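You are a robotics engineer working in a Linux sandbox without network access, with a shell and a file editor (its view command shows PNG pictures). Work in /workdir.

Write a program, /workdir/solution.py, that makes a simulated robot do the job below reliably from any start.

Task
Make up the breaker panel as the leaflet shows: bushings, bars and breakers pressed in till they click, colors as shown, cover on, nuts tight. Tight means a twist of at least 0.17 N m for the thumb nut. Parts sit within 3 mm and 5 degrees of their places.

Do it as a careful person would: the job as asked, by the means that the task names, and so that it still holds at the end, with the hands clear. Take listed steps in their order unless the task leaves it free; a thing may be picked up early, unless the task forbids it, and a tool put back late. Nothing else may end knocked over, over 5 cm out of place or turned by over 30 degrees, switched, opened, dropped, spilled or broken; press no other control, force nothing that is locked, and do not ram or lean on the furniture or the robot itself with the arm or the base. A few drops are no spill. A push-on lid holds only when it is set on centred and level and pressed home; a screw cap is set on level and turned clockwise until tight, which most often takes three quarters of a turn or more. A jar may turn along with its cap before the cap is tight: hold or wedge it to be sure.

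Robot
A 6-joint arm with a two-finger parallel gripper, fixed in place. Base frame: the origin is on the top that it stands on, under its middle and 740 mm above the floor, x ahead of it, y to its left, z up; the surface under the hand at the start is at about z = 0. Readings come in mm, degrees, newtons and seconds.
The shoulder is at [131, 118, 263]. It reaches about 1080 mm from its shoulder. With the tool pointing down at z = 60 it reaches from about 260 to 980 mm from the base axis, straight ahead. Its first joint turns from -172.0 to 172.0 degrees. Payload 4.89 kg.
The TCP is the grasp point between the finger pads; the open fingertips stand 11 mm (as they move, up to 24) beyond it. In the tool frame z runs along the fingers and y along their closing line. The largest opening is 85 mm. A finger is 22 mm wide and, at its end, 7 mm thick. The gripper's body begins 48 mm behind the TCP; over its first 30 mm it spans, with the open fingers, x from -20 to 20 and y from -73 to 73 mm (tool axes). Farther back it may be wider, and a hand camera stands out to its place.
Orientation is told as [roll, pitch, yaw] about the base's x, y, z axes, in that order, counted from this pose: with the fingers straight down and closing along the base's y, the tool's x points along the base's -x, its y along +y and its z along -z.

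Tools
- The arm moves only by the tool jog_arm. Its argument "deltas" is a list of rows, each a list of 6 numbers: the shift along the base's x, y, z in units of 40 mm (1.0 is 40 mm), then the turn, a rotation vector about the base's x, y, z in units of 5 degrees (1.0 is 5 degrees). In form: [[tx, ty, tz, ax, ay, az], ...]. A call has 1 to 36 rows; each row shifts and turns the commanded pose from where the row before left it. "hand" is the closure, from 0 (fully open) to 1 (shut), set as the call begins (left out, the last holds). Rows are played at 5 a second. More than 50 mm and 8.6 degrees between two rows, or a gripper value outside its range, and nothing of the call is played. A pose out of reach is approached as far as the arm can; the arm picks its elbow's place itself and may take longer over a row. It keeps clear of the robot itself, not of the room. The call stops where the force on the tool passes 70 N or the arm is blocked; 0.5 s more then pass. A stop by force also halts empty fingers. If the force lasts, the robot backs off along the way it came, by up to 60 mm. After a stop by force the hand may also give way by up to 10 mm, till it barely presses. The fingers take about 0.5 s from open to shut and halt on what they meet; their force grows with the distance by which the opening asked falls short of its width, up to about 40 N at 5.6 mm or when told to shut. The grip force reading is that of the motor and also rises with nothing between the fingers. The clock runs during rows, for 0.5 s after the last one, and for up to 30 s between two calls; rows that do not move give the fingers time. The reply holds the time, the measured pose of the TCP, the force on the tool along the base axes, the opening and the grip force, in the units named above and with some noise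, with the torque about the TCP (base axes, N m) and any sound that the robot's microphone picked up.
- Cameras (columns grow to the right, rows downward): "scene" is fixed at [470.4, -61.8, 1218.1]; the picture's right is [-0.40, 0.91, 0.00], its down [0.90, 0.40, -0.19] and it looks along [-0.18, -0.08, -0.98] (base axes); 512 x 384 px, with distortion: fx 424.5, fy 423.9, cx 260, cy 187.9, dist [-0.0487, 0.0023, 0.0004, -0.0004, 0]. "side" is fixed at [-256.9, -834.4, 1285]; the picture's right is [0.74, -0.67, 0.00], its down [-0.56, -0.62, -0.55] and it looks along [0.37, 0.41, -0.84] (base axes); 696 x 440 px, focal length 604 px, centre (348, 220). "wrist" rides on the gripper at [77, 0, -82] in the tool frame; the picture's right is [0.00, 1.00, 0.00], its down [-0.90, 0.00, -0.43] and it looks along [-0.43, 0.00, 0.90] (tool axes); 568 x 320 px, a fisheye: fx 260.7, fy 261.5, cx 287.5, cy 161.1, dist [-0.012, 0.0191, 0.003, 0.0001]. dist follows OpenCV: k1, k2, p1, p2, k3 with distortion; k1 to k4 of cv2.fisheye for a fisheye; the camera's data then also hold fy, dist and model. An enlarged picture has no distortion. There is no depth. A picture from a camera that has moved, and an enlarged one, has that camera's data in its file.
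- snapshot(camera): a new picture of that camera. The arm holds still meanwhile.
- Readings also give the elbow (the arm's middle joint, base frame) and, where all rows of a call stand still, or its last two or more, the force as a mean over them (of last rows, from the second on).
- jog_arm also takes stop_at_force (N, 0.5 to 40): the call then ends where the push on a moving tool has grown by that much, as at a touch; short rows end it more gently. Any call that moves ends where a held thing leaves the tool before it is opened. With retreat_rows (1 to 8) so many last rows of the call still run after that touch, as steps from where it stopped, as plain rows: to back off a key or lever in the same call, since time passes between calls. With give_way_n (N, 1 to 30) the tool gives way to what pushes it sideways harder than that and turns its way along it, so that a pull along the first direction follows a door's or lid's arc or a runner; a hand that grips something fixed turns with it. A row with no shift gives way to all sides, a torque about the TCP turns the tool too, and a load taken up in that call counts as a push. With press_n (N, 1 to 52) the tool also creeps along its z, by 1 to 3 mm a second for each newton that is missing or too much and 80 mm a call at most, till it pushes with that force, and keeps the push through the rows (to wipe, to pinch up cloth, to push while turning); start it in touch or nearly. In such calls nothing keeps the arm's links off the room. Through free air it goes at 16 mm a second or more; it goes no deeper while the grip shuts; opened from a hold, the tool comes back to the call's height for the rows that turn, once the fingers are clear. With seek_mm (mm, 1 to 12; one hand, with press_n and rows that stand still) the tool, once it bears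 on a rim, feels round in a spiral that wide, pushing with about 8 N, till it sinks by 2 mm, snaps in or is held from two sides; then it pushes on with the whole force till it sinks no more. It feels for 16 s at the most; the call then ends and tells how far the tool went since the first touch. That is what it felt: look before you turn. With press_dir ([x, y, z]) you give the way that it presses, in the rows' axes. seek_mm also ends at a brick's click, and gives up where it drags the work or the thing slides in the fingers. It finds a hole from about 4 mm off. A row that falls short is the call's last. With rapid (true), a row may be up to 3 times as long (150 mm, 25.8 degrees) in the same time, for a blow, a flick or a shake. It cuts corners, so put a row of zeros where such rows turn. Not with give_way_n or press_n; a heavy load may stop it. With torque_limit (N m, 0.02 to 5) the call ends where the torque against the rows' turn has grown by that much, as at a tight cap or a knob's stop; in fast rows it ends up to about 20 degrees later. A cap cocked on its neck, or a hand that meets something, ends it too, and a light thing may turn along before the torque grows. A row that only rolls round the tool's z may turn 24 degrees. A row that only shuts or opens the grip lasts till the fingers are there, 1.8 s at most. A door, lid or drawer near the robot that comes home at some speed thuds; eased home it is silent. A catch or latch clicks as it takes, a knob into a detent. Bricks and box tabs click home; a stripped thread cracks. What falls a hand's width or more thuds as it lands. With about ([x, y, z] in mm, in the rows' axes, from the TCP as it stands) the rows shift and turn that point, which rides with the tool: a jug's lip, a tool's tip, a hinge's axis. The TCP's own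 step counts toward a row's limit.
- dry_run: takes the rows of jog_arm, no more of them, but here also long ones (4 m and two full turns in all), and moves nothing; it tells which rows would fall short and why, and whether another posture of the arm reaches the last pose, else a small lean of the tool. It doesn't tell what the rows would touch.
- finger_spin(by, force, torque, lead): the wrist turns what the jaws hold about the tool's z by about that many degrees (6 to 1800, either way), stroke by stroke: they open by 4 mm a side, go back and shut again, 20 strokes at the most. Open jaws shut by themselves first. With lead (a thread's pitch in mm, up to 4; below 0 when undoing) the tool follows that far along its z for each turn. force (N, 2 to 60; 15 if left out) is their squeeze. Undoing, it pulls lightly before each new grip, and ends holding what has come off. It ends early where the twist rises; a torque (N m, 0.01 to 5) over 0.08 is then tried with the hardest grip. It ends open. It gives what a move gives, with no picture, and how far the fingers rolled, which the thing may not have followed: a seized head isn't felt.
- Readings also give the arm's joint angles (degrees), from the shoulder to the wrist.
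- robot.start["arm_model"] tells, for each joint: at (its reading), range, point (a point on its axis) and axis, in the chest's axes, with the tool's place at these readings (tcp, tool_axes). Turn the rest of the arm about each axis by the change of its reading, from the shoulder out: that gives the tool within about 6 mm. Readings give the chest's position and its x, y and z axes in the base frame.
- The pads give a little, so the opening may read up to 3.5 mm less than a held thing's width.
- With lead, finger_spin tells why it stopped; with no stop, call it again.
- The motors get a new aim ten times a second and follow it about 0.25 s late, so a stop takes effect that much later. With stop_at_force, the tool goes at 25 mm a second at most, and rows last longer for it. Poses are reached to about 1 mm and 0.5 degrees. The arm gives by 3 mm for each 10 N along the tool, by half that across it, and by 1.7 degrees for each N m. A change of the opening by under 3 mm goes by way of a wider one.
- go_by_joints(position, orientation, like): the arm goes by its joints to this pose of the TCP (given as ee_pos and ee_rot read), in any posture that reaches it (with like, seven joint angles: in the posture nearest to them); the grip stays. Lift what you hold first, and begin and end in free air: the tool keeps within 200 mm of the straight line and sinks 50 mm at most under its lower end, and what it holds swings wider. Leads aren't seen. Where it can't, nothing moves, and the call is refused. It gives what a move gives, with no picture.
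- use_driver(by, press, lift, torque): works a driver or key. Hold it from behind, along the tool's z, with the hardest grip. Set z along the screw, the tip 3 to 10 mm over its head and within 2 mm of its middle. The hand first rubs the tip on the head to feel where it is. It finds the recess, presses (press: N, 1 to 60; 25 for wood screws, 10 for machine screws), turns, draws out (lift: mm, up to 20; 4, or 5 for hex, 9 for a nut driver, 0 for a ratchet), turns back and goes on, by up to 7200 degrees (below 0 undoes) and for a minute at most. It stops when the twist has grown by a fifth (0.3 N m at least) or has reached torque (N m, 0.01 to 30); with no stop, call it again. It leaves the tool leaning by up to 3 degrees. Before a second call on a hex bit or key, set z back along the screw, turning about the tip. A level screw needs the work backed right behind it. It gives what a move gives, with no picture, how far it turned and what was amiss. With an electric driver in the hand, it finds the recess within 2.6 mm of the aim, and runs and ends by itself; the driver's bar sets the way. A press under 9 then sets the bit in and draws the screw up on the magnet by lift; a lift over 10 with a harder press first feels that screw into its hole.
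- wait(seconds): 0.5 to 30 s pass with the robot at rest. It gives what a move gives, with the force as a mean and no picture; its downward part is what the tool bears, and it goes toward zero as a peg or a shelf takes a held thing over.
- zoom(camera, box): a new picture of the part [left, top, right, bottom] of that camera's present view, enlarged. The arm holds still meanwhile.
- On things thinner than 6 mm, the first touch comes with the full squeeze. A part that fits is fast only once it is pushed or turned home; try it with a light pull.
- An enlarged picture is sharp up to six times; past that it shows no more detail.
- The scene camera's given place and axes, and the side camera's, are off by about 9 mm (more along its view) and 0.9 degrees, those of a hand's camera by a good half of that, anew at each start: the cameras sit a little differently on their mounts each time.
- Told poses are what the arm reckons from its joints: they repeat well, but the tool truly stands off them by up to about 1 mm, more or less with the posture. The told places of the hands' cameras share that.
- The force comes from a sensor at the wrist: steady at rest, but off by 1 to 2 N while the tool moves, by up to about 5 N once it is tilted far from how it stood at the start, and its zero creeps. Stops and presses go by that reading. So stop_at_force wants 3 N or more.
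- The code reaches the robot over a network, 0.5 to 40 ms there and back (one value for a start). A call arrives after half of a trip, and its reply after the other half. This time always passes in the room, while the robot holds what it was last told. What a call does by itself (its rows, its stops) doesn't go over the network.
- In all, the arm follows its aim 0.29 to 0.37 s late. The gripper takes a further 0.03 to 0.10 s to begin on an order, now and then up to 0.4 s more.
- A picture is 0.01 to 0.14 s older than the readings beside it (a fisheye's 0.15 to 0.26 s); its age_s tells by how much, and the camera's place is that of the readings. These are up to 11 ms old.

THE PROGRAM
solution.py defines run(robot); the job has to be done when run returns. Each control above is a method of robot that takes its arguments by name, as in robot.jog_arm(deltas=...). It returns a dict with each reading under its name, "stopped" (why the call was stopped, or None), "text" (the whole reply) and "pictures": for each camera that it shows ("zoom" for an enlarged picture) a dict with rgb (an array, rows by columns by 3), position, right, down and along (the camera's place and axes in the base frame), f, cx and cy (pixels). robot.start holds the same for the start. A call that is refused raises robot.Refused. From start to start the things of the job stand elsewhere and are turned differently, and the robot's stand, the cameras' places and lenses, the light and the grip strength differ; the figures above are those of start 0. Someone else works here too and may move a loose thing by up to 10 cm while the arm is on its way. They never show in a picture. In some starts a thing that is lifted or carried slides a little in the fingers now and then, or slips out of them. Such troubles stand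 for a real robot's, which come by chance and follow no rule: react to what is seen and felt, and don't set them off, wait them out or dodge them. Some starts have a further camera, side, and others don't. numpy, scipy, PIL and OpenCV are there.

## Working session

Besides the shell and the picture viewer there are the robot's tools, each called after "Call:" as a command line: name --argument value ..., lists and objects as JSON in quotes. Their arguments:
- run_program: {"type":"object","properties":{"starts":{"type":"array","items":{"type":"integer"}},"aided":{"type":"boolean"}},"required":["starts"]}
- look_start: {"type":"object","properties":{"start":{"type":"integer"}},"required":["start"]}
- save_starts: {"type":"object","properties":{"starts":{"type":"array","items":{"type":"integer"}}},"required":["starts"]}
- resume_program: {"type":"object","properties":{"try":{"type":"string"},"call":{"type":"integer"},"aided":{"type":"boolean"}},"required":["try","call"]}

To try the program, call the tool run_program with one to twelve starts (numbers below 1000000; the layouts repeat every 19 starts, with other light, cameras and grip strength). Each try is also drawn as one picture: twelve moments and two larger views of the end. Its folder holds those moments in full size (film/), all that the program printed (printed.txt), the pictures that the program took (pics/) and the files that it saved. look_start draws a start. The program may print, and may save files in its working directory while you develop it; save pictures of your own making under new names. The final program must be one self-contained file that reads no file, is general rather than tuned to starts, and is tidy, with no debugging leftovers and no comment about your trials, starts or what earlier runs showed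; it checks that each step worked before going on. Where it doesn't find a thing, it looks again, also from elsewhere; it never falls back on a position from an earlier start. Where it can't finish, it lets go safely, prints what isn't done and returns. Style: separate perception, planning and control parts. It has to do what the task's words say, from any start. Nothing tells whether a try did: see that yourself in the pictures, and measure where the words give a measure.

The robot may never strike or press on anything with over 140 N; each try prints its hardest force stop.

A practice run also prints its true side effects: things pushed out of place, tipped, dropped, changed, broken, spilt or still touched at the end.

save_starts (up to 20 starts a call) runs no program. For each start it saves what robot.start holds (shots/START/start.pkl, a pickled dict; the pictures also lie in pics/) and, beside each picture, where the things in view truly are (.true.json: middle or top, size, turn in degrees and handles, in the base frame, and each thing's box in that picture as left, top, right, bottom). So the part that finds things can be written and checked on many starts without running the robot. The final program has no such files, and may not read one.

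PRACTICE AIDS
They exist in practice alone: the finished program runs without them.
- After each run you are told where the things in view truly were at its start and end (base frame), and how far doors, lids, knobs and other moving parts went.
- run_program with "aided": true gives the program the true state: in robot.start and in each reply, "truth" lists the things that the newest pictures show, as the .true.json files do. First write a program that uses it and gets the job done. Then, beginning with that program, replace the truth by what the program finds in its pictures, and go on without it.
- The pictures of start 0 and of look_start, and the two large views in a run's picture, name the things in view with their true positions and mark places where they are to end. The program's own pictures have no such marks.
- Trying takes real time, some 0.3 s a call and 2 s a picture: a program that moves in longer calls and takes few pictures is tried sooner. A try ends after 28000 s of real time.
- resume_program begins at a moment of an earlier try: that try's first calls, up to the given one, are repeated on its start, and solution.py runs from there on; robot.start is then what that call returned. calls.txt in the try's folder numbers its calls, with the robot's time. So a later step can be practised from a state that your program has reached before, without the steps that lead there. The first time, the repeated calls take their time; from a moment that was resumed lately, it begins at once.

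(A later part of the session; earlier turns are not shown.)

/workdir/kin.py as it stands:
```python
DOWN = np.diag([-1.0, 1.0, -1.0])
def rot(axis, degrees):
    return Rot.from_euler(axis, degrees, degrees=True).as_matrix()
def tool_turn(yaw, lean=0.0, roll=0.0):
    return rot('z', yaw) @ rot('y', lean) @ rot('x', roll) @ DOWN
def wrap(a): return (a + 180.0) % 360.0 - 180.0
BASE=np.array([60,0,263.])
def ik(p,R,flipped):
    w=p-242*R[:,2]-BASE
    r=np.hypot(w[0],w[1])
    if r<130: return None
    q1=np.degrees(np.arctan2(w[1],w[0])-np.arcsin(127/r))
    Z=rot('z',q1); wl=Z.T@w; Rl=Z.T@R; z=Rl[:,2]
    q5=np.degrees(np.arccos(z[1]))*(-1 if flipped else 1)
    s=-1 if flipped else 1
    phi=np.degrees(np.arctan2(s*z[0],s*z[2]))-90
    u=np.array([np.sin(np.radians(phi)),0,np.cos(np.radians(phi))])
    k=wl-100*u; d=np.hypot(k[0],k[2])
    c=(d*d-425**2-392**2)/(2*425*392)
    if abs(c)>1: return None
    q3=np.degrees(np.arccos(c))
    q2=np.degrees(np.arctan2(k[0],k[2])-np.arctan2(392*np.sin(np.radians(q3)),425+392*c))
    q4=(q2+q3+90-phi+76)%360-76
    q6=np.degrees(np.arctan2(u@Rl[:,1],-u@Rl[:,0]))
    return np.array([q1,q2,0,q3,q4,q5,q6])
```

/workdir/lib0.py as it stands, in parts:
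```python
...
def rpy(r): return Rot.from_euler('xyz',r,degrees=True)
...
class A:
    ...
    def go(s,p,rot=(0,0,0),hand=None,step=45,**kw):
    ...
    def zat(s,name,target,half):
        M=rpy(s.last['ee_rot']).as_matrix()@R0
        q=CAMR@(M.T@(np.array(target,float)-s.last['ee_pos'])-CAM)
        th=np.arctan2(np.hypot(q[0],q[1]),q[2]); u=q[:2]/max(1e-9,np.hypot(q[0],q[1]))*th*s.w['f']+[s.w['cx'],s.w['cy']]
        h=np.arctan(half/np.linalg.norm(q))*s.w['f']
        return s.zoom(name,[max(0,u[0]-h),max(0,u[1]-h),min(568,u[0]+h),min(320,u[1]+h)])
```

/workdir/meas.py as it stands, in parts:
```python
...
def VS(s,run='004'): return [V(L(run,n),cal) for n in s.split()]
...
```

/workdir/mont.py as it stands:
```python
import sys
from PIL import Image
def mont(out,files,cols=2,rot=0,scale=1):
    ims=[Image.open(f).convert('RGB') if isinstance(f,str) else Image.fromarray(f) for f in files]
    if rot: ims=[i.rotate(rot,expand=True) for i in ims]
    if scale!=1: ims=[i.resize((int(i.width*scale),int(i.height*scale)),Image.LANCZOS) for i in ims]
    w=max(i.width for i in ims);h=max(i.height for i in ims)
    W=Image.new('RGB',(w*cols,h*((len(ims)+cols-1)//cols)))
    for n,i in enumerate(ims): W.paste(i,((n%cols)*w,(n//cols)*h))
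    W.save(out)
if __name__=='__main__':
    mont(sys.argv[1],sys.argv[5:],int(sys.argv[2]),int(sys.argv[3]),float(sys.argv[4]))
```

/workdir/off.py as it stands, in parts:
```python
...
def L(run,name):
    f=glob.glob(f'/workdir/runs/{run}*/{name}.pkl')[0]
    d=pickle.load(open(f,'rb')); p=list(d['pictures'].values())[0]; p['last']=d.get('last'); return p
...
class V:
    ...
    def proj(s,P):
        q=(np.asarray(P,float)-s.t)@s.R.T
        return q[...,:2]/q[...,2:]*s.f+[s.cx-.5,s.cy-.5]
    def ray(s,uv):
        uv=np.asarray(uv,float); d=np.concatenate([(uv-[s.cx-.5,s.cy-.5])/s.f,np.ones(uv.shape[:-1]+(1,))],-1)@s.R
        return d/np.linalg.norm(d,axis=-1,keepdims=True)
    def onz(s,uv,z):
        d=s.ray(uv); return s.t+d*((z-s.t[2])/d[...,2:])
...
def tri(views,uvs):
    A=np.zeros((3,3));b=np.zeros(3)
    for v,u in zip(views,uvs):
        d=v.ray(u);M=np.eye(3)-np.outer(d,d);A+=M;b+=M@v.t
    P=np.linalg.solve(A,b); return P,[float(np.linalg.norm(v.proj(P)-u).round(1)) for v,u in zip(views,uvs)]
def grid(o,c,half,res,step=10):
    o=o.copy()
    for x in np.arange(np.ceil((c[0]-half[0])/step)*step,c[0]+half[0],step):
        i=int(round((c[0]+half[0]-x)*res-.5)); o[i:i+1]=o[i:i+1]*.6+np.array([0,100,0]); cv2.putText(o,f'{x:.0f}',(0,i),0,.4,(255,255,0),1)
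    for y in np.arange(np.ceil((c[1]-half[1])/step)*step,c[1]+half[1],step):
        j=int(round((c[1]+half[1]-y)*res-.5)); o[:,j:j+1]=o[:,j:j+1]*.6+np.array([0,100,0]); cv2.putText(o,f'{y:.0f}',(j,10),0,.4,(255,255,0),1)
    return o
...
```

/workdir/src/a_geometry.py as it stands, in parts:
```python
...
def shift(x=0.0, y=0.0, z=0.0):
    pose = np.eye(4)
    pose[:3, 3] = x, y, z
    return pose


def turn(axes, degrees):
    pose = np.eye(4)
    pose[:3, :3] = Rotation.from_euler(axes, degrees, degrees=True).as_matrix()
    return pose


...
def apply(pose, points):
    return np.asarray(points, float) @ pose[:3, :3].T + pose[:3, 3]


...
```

View /workdir/v/a.png

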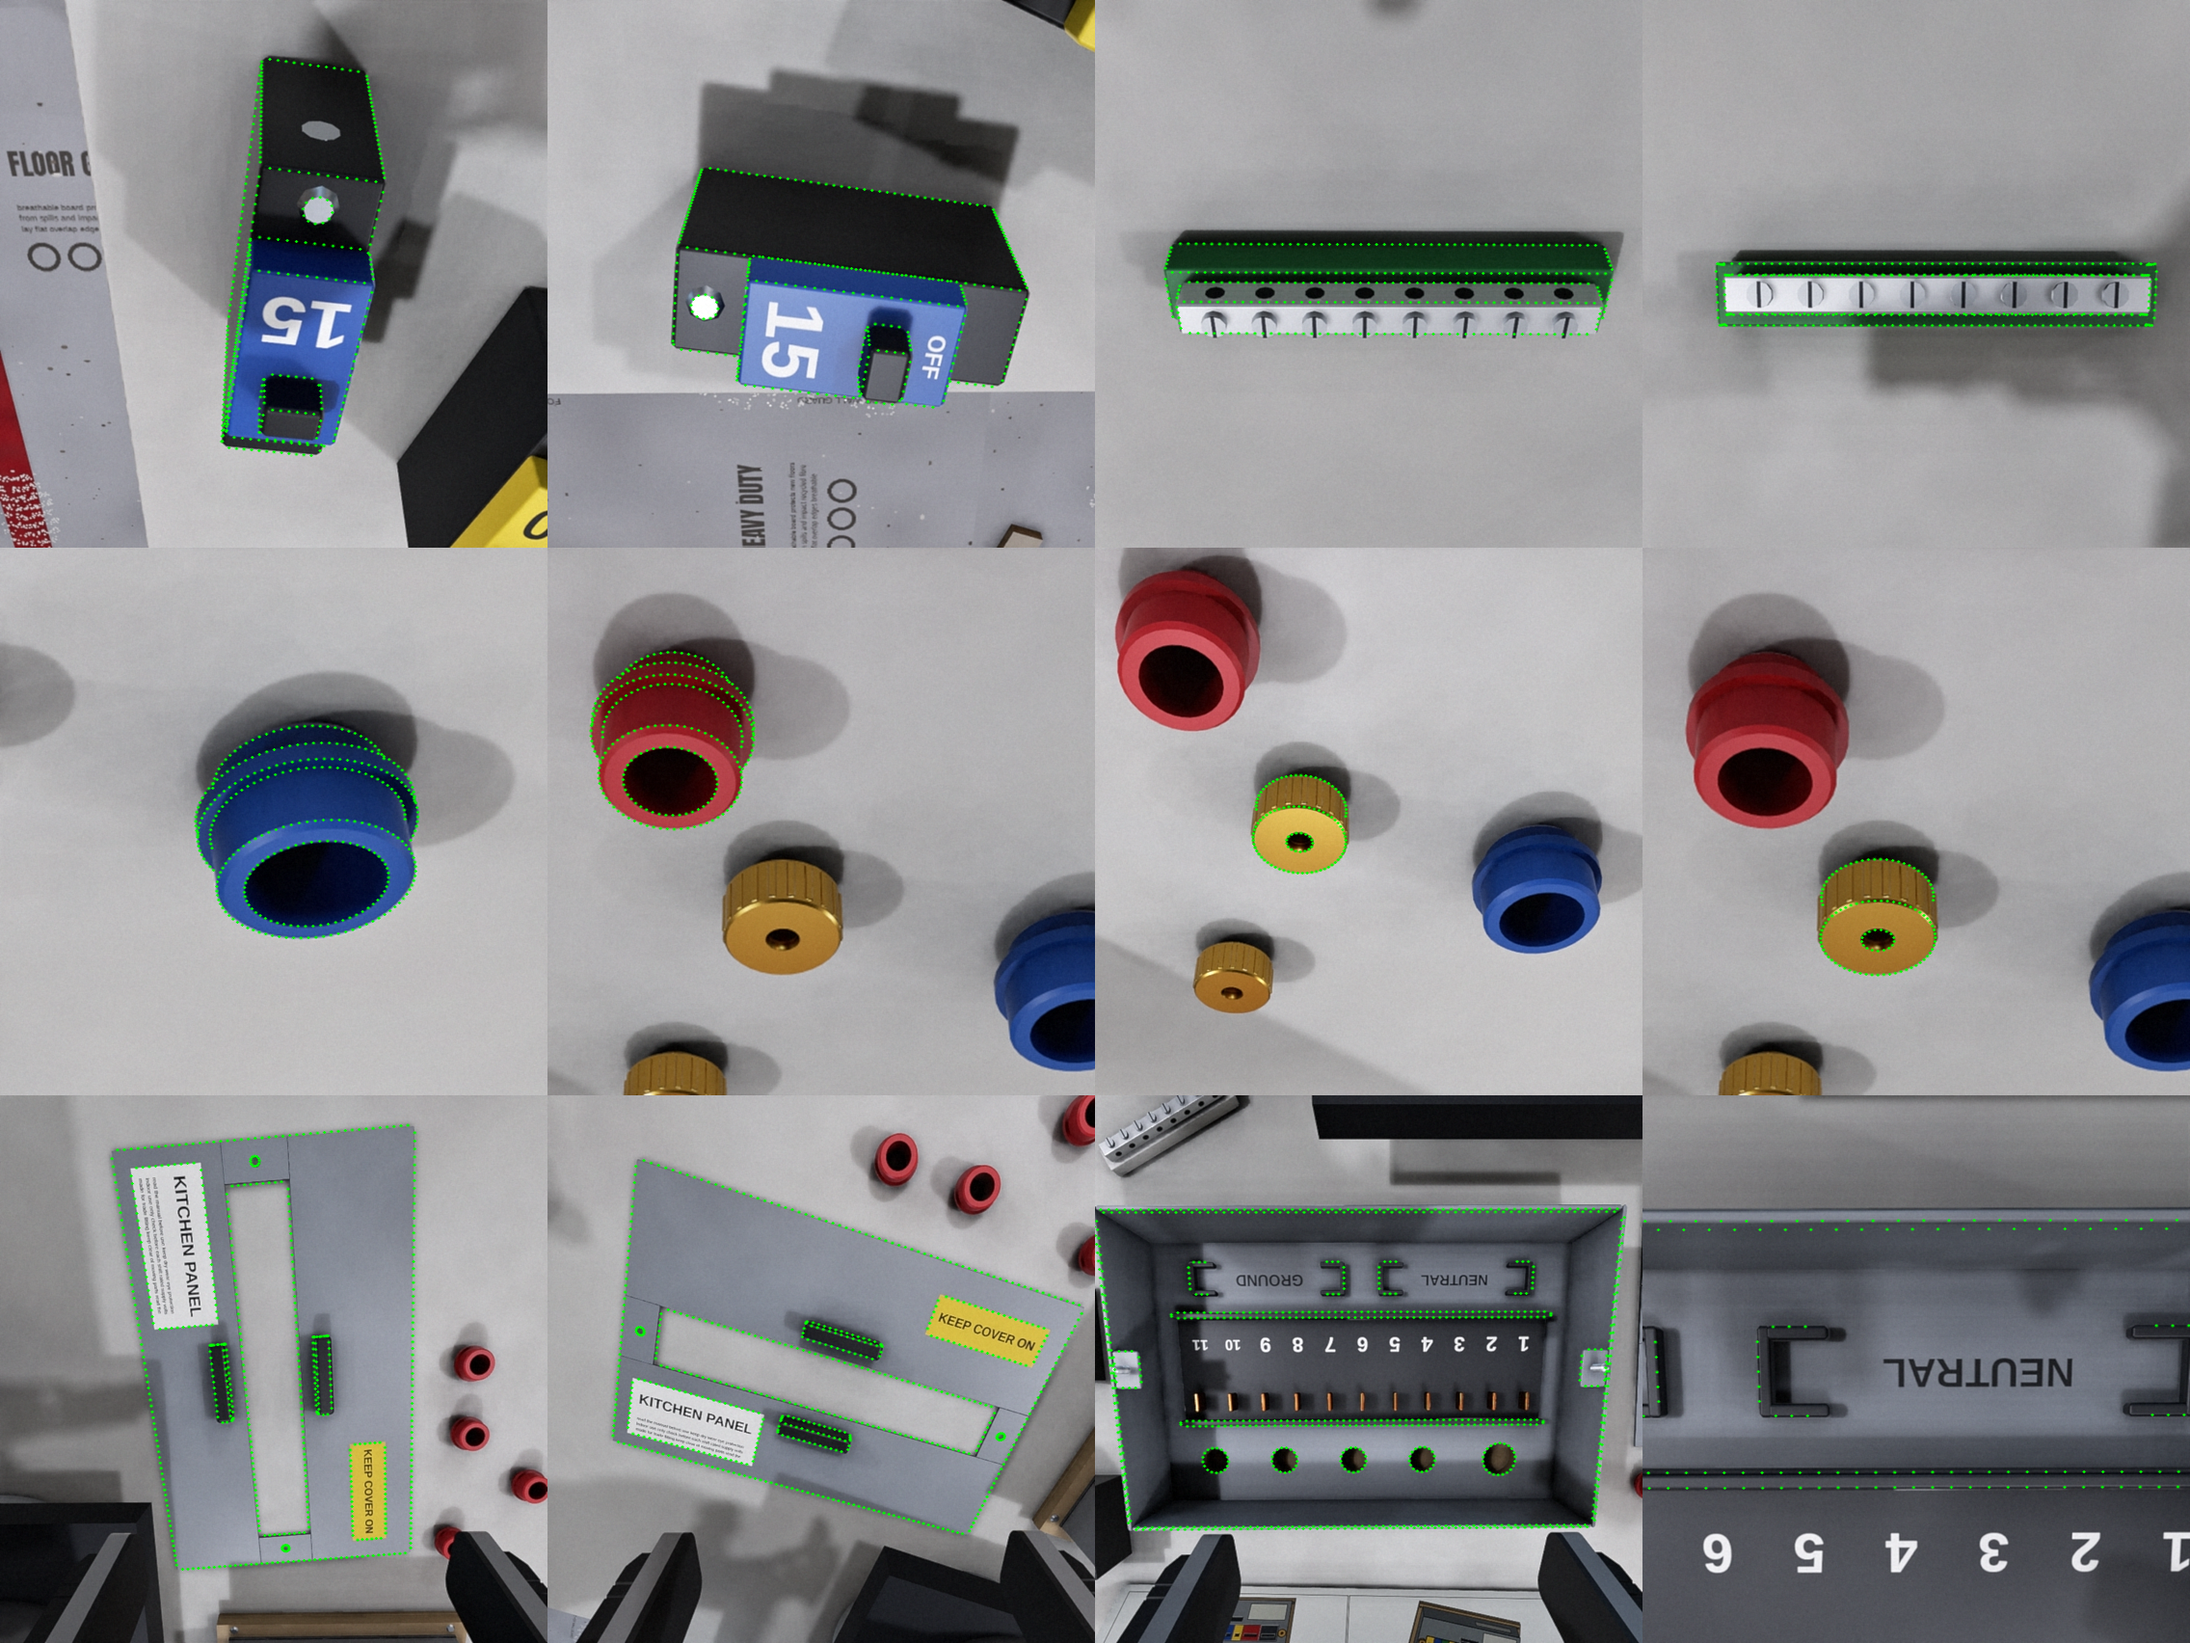

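```bash
cd /workdir; sed -i 's/127\/r/134\/r/' kin.py; cat > mech.py <<'EOF'
def P(a): return np.array(a.last['ee_pos'])
def show(tag,r):
    print(tag,' | '.join(l for l in r['text'].split('\n') if not l.startswith(('joint','elbow','chest','ee_rot'))))
def fine(a,p,R,n=4):
    for i in range(n):
        d=np.array(p)-a.last['ee_pos']; rv=(R*rpy(a.last['ee_rot']).inv()).as_rotvec(degrees=True)
        if abs(d[:2]).max()<.25: break
        a.last=a.r.jog_arm(deltas=[list(d/40*.6)+list(rv/5*.6),[0]*6])
    print('fine',i,(np.array(p)-a.last['ee_pos']).round(1))
def jog(a,tag,**kw):
    a.last=a.r.jog_arm(**kw); show(tag,a.last)
def flip(a,yaw,fl):
    q=ik(np.array([330,-190,220.]),tool_turn(yaw),fl)
    a.last=a.r.go_by_joints(position=[330,-190,220],orientation=[0,0,yaw],like=list(q))
Z=[[0]*6]
EOF
cat lib0.py kin.py mech.py > solution.py; cat >> solution.py <<'EOF'
def run(robot):
    a=A(robot)
    a.go([360,-190,120])
    p0=P(a); c=np.zeros(3); out=[]
    for d in [(0,0,0)]*2+[(.3,0,0)]*5+[(-.3,0,0)]*6+[(0,.3,0)]*4+[(0,-.3,0)]*5+[(0,0,-2)]*3+[(0,0,0)]*2:
        c+=d; a.last=robot.jog_arm(deltas=[list(np.array(d)/40)+[0,0,0]]); out.append(f'{c.round(1).tolist()}:{(P(a)-p0-c).round(1).tolist()}')
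    print(' '.join(out))
    R=rpy((0,0,0))
    a.go([456,117.7,150],hand=0.55); a.go([456,117.7,45]); fine(a,[456,117.7,36.5],R)
    jog(a,'close',deltas=Z*3,hand=1); off=P(a)-[456,117.7,0]
    a.go([456,117.7,160]); a.zat('h0',P(a)-[0,0,25],35)
    T=np.array([367.55,-141.1,20])+off
    a.go(T+[0,0,100]); a.go(T+[0,0,10]); a.zat('h1',P(a)-[0,0,30],35); fine(a,T+[0,0,3],R)
    jog(a,'touch',deltas=[[0,0,-.025,0,0,0]]*12,stop_at_force=5)
    print('depth',T[2]-P(a)[2])
    for f in (8,15,25,40):
        jog(a,f'press{f}',deltas=Z*5,press_n=f)
    print('depth',T[2]-P(a)[2])
    jog(a,'pull',deltas=[[0,0,.025,0,0,0]]*20,stop_at_force=8)
    jog(a,'open',deltas=Z*3,hand=.6)
    a.go(T+[0,0,120]); a.zat('h2',T-off,35)
    R=rpy((0,0,-98)); B=np.array([291.9,-691.3,0])
    a.go(B+[0,0,200],R,hand=.3); a.go(B+[0,0,85],R); fine(a,B+[0,0,76],R)
    jog(a,'close',deltas=Z*3,hand=1); off=P(a)-B; print(off)
    a.go(B+[0,0,200],R); a.zat('h3',P(a)-[0,0,35],60)
    R=rpy((0,0,-90)); T=np.array([293.55,-191.1-101.6,26])+[0,0,off[2]]
    a.go(T+[0,0,100],R); a.go(T+[0,0,25],R); a.zat('h4',P(a)-[0,0,35],60); fine(a,T+[0,0,18],R)
    jog(a,'touch',deltas=[[0,0,-.025,0,0,0]]*24,stop_at_force=5)
    print('depth',T[2]-P(a)[2])
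    for f in (8,15,25,40,50):
        jog(a,f'press{f}',deltas=Z*5,press_n=f)
    print('depth',T[2]-P(a)[2])
    jog(a,'pull',deltas=[[0,0,.025,0,0,0]]*24,stop_at_force=8)
    jog(a,'open',deltas=Z*3,hand=.35)
    a.go(T+[0,0,120],R); a.zat('h5',T-off+[0,0,40],60)
EOF
```

```text
(no output)
```

Call:
run_program --starts '[0]' --aided true

```text
start 0: the program ran to its end; ended at 97 s after 79 calls; force stops 0; side effects: none; picture: runs/008_start0/film.png
truly, at the start (base frame, mm): panel cover middle [243.0, 210.0, 12.0], turned -86.0 degrees; feeder bushing middle [527.0, 199.0, 11.0], turned -98.0 degrees; cable bushing middle [398.0, 165.0, 11.0], turned -105.0 degrees; cable bushing middle [395.0, 221.0, 11.0], turned -85.0 degrees; cable bushing middle [456.0, 119.0, 11.0], turned -109.0 degrees; cable bushing middle [395.0, 66.0, 11.0], turned -109.0 degrees; neutral bar middle [111.0, -336.0, 11.0], turned -63.0 degrees; ground bar middle [116.0, -581.0, 11.0], turned -126.0 degrees; main breaker middle [422.0, -430.0, 37.0], turned -90.0 degrees; red breaker middle [537.0, -542.0, 37.0], turned -56.0 degrees; yellow breaker middle [264.0, -422.0, 37.0], turned -90.0 degrees; blue breaker middle [292.0, -690.0, 37.0], turned -98.0 degrees; white breaker middle [308.0, -521.0, 37.0], turned -91.0 degrees; yellow breaker middle [355.0, -629.0, 37.0], turned -113.0 degrees; green breaker middle [277.0, -474.0, 37.0], turned -89.0 degrees; blue breaker middle [426.0, -507.0, 37.0], turned -88.0 degrees
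truly, at the end (base frame, mm): panel cover middle [243.0, 210.0, 12.0], turned -86.0 degrees; feeder bushing middle [527.0, 199.0, 11.0], turned -98.0 degrees; cable bushing middle [398.0, 165.0, 11.0], turned -105.0 degrees; cable bushing middle [395.0, 221.0, 11.0], turned -85.0 degrees; cable bushing middle [474.0, 42.0, 11.0], turned -99.0 degrees; cable bushing middle [395.0, 66.0, 11.0], turned -109.0 degrees; neutral bar middle [111.0, -336.0, 11.0], turned -63.0 degrees; ground bar middle [116.0, -581.0, 11.0], turned -126.0 degrees; main breaker middle [422.0, -430.0, 37.0], turned -90.0 degrees; red breaker middle [537.0, -542.0, 37.0], turned -56.0 degrees; yellow breaker middle [264.0, -422.0, 37.0], turned -90.0 degrees; blue breaker middle [294.0, -292.0, 64.0], turned -89.0 degrees; white breaker middle [308.0, -521.0, 37.0], turned -91.0 degrees; yellow breaker middle [355.0, -629.0, 37.0], turned -113.0 degrees; green breaker middle [277.0, -474.0, 37.0], turned -89.0 degrees; blue breaker middle [426.0, -507.0, 37.0], turned -88.0 degrees
ll time: 55.8 | ee_pos: [368.2, -140.7, 44.7] | force: [0.7, -0.2, 0.4] | ft_torque: [-0.01, 0.13, -0.01] | grip_width: 0.0 | gripper_force: 32.1 | stopped in row 2: the force on the tool changed by as much as was asked; the commanded pose now lies on the row's line, as far along as the tool got
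open time: 57.4 | ee_pos: [368.0, -140.7, 44.7] | force: [0.2, 0.4, 0.6] | mean force: [0.31, 0.43, 1.04] | ft_torque: [-0.08, 0.04, -0.01] | grip_width: 34.0 | gripper_force: 0.0
fine 3 [-0.3  0.5 -0.2]
close time: 70.0 | ee_pos: [292.2, -691.6, 76.7] | force: [0.7, 0.5, 0.6] | mean force: [0.56, 0.53, 0.44] | ft_torque: [-0.02, 0.22, -0.02] | grip_width: 45.2 | gripper_force: 39.3
[ 0.3 -0.3 76.7]
fine 3 [0.1 0.4 0.1]
touch time: 84.6 | ee_pos: [293.8, -293.1, 103.9] | force: [3.3, -0.4, -2.3] | ft_torque: [-0.09, 0.16, -0.07] | grip_width: 45.2 | gripper_force: 39.5 | heard: snap | stopped in row 19: the force on the tool changed by as much as was asked; the commanded pose now lies on the row's line, as far along as the tool got
depth -1.2000000000000028
press8 time: 86.2 | ee_pos: [293.8, -293.1, 103.9] | force: [0.4, 1.2, 6.3] | mean force: [0.35, 0.96, 6.07] | ft_torque: [-0.04, 0.19, -0.04] | grip_width: 45.2 | gripper_force: 39.3
press15 time: 87.9 | ee_pos: [293.8, -293.1, 103.8] | force: [-0.5, 3.4, 15.2] | mean force: [-0.45, 2.99, 13.12] | ft_torque: [0.01, 0.16, -0.06] | grip_width: 45.2 | gripper_force: 39.1
press25 time: 89.5 | ee_pos: [293.8, -293.2, 103.8] | force: [-1.0, 5.8, 23.8] | mean force: [-1.14, 5.4, 22.78] | ft_torque: [-0.01, 0.23, -0.03] | grip_width: 45.2 | gripper_force: 39.6
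press40 time: 91.1 | ee_pos: [294.2, -293.5, 101.9] | force: [-1.7, 6.3, 35.8] | mean force: [-2.05, 6.72, 33.97] | ft_torque: [0.07, 0.11, 0.07] | grip_width: 44.8 | gripper_force: 39.9
press50 time: 92.8 | ee_pos: [293.9, -293.9, 99.6] | force: [-2.3, 8.6, 47.3] | mean force: [-1.95, 7.97, 44.98] | ft_torque: [0.1, 0.21, 0.16] | grip_width: 44.8 | gripper_force: 39.6
depth 3.1000000000000085
pull time: 93.8 | ee_pos: [293.9, -293.8, 99.6] | force: [2.0, -2.4, -0.3] | ft_torque: [-0.11, 0.04, 0.02] | grip_width: 44.8 | gripper_force: 39.8 | stopped in row 2: the force on the tool changed by as much as was asked; the commanded pose now lies on the row's line, as far along as the tool got
open time: 95.2 | ee_pos: [293.6, -292.9, 99.7] | force: [0.9, 0.6, 0.2] | mean force: [0.89, 0.03, 0.77] | ft_torque: [-0.1, 0.15, 0.01] | grip_width: 55.2 | gripper_force: 0.1
```

```bash
cd /workdir; head -12 runs/008_start0/printed.txt | cut -c1-1000 | sed 's/| ft_torque[^|]*//' ; python3 -c "
from off import *
mont('v/a.png',[L('008',n)['rgb'] for n in 'h3 h4 h5'.split()],3,180)"
```

```text
[0.0, 0.0, 0.0]:[0.1, 0.0, 0.0] [0.0, 0.0, 0.0]:[0.1, 0.0, 0.0] [0.3, 0.0, 0.0]:[-0.2, 0.0, 0.0] [0.6, 0.0, 0.0]:[-0.1, -1.0, 0.3] [0.9, 0.0, 0.0]:[-0.5, -0.9, 0.2] [1.2, 0.0, 0.0]:[0.6, -0.2, 0.3] [1.5, 0.0, 0.0]:[0.2, -0.2, 0.3] [1.2, 0.0, 0.0]:[0.5, -0.2, 0.3] [0.9, 0.0, 0.0]:[0.8, -0.2, 0.3] [0.6, 0.0, 0.0]:[-0.1, -0.6, 0.1] [0.3, 0.0, 0.0]:[0.2, -0.6, 0.1] [-0.0, 0.0, 0.0]:[0.5, -0.6, 0.1] [-0.3, 0.0, 0.0]:[0.3, 0.2, 0.1] [-0.3, 0.3, 0.0]:[0.3, -0.1, 0.1] [-0.3, 0.6, 0.0]:[0.3, -0.4, 0.1] [-0.3, 0.9, 0.0]:[0.3, -0.7, 0.0] [-0.3, 1.2, 0.0]:[-0.1, 0.3, -0.1] [-0.3, 0.9, 0.0]:[-0.1, 0.5, -0.1] [-0.3, 0.6, 0.0]:[0.5, -0.3, -0.2] [-0.3, 0.3, 0.0]:[0.5, 0.0, -0.2] [-0.3, -0.0, 0.0]:[0.5, 0.3, -0.2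] [-0.3, -0.3, 0.0]:[-0.3, -1.0, 0.1] [-0.3, -0.3, -2.0]:[-0.0, -0.9, -0.2] [-0.3, -0.3, -4.0]:[-0.1, -0.6, -0.1] [-0.3, -0.3, -6.0]:[-0.2, -0.7, -0.1] [-0.3, -0.3, -6.0]:[-0.2, -0.8, -0.1] [-0.3, -0.3, -6.0]:[-0.2, -0.8, -0.1]
fine 3 [-0.2 -0.3 -0.4]
close time: 35.2 | ee_pos: [456.1, 118.1, 36.8] | force: [1.1, -0.1, 0.4] | mean force: [0.75, -0.26, 0.4] | grip_width: 0.0 | gripper_force: 32.2
fine 3 [-0.4 -0.5  0.1]
touch time: 48.2 | ee_pos: [368.0, -140.4, 48.0] | force: [0.1, 0.5, 0.2] | grip_width: 0.0 | gripper_force: 32.2
depth 8.799999999999997
press8 time: 49.9 | ee_pos: [367.9, -140.4, 44.8] | force: [-0.7, 2.1, 7.4] | mean force: [-0.64, 1.6, 5.98] | grip_width: 0.0 | gripper_force: 32.3
press15 time: 51.5 | ee_pos: [368.0, -140.4, 44.7] | force: [-1.5, 3.0, 13.4] | mean force: [-1.45, 3.33, 13.46] | grip_width: 0.0 | gripper_force: 32.6
press25 time: 53.2 | ee_pos: [368.0, -140.4, 44.7] | force: [-2.8, 5.2, 25.0] | mean force: [-2.45, 5.06, 23.89] | grip_width: 0.0 | gripper_force: 32.1
press40 time: 54.8 | ee_pos: [368.1, -140.4, 44.6] | force: [-3.2, 7.0, 37.7] | mean force: [-3.86, 7.04, 37.96] | grip_width: 0.0 | gripper_force: 31.9
depth 12.199999999999996
pull time: 55.8 | ee_pos: [368.2, -140.7, 44.7] | force: [0.7, -0.2, 0.4] | grip_width: 0.0 | gripper_force: 32.1 | stopped in row 2: the force on the tool changed by as much as was asked; the commanded pose now lies on the row's line, as far along as the tool got
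```

View /workdir/v/a.png

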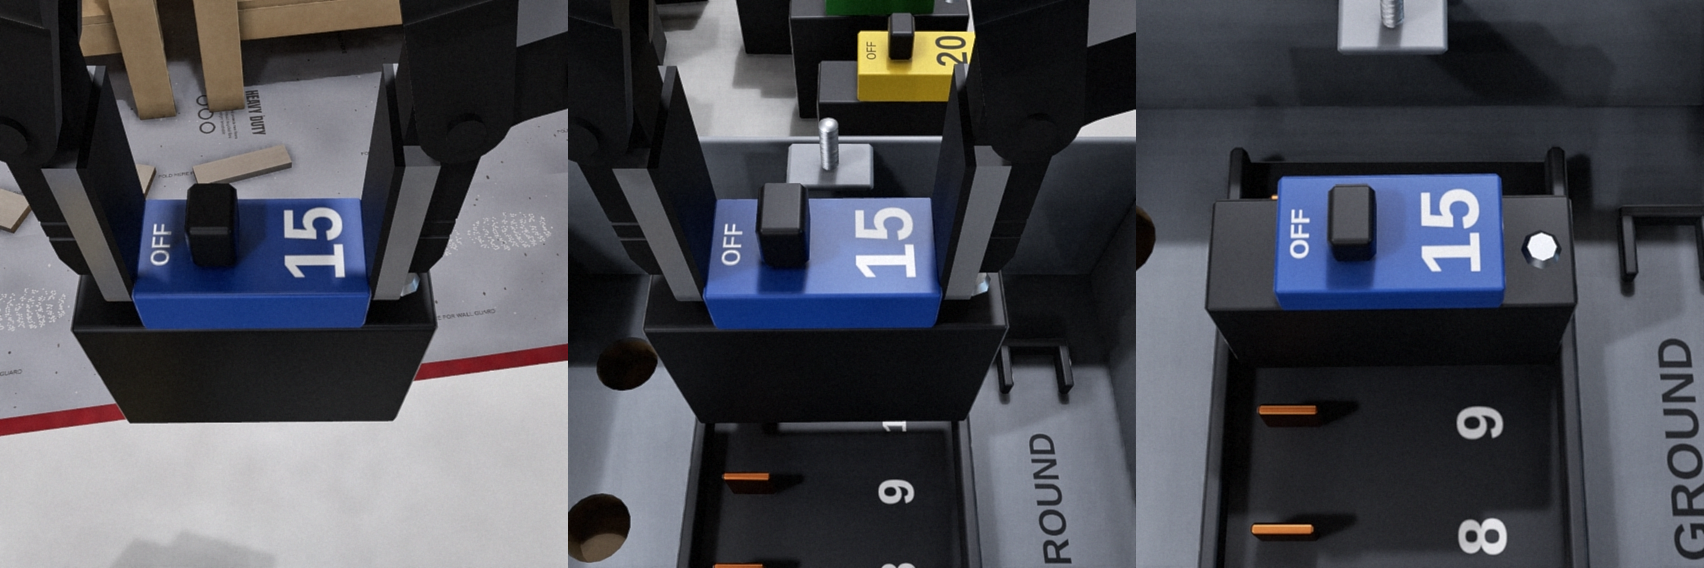

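```bash
cd /workdir; cat > lf.py <<'EOF'
from meas import *
from off import tri,grid
vs=VS('lf0 lf1 lf2','006')
s=cv2.SIFT_create(); F=[s.detectAndCompute(cv2.cvtColor(v.rgb,cv2.COLOR_RGB2GRAY),None) for v in vs]
P=[]
for a,b in ((0,1),(0,2)):
    for m,n in cv2.BFMatcher().knnMatch(F[a][1],F[b][1],2):
        if m.distance<.75*n.distance:
            p,e=tri([vs[a],vs[b]],[F[a][0][m.queryIdx].pt,F[b][0][m.trainIdx].pt])
            if max(e)<.7 and p[0]>490 and p[2]>10 and -410<p[1]<0: P.append(p)
P=np.array(P); r=least_squares(lambda c:c[0]+c[1]*P[:,1]+c[2]*P[:,2]-P[:,0],[500,0,.5],loss='cauchy'); c=r.x
yaw=-np.degrees(np.arctan(c[1])); lean=np.degrees(np.arctan(c[2]*np.cos(np.radians(yaw)))); print(len(P),c,yaw,lean)
T=shift(c[0]+c[1]*-203,-203,0)@turn('z',yaw)@turn('y',lean-90)
def rect(v,x0,x1,y0,y1,res):
    A,B=np.meshgrid(x1-(np.arange(int((x1-x0)*res))+.5)/res,y1-(np.arange(int((y1-y0)*res))+.5)/res,indexing='ij')
    uv=v.proj(apply(T,np.stack([A,B,0*A],-1))).astype('f4'); o=cv2.remap(v.rgb,uv[...,0],uv[...,1],cv2.INTER_CUBIC)
    return grid(o,((x0+x1)/2,(y0+y1)/2),((x1-x0)/2,(y1-y0)/2),res,20 if res<4 else 10)
mont('v/a.png',[rect(vs[0],-20,330,-230,230,2),rect(V(L('003','leafz'),cal),-10,110,-190,-30,5.75)],2)
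a,b=VS('c0 c1')
print('plate corner',a.onz([567-(1506-1106)*568/553,567-(1222-1106)*568/553],101),a.onz([567-(1506-1106)*568/553,567-(1247-1106)*568/553],70))
v=V(L('008','h4'),cal); 
for uv in ([567-260,567-118],):
    d=v.ray(uv); print('stud top',v.t+d*((-191.1-153-v.t[1])/d[1]))
EOF
python3 lf.py
```

```text
379 [4.96497819e+02 2.88939268e-02 5.79873721e-01] -1.6550395846005093 30.097945387121978
plate corner [159.18068134 126.01898914 101.        ] [150.47245466 129.7971877   70.        ]
stud top [ 293.73682242 -344.1          99.51726651]
```

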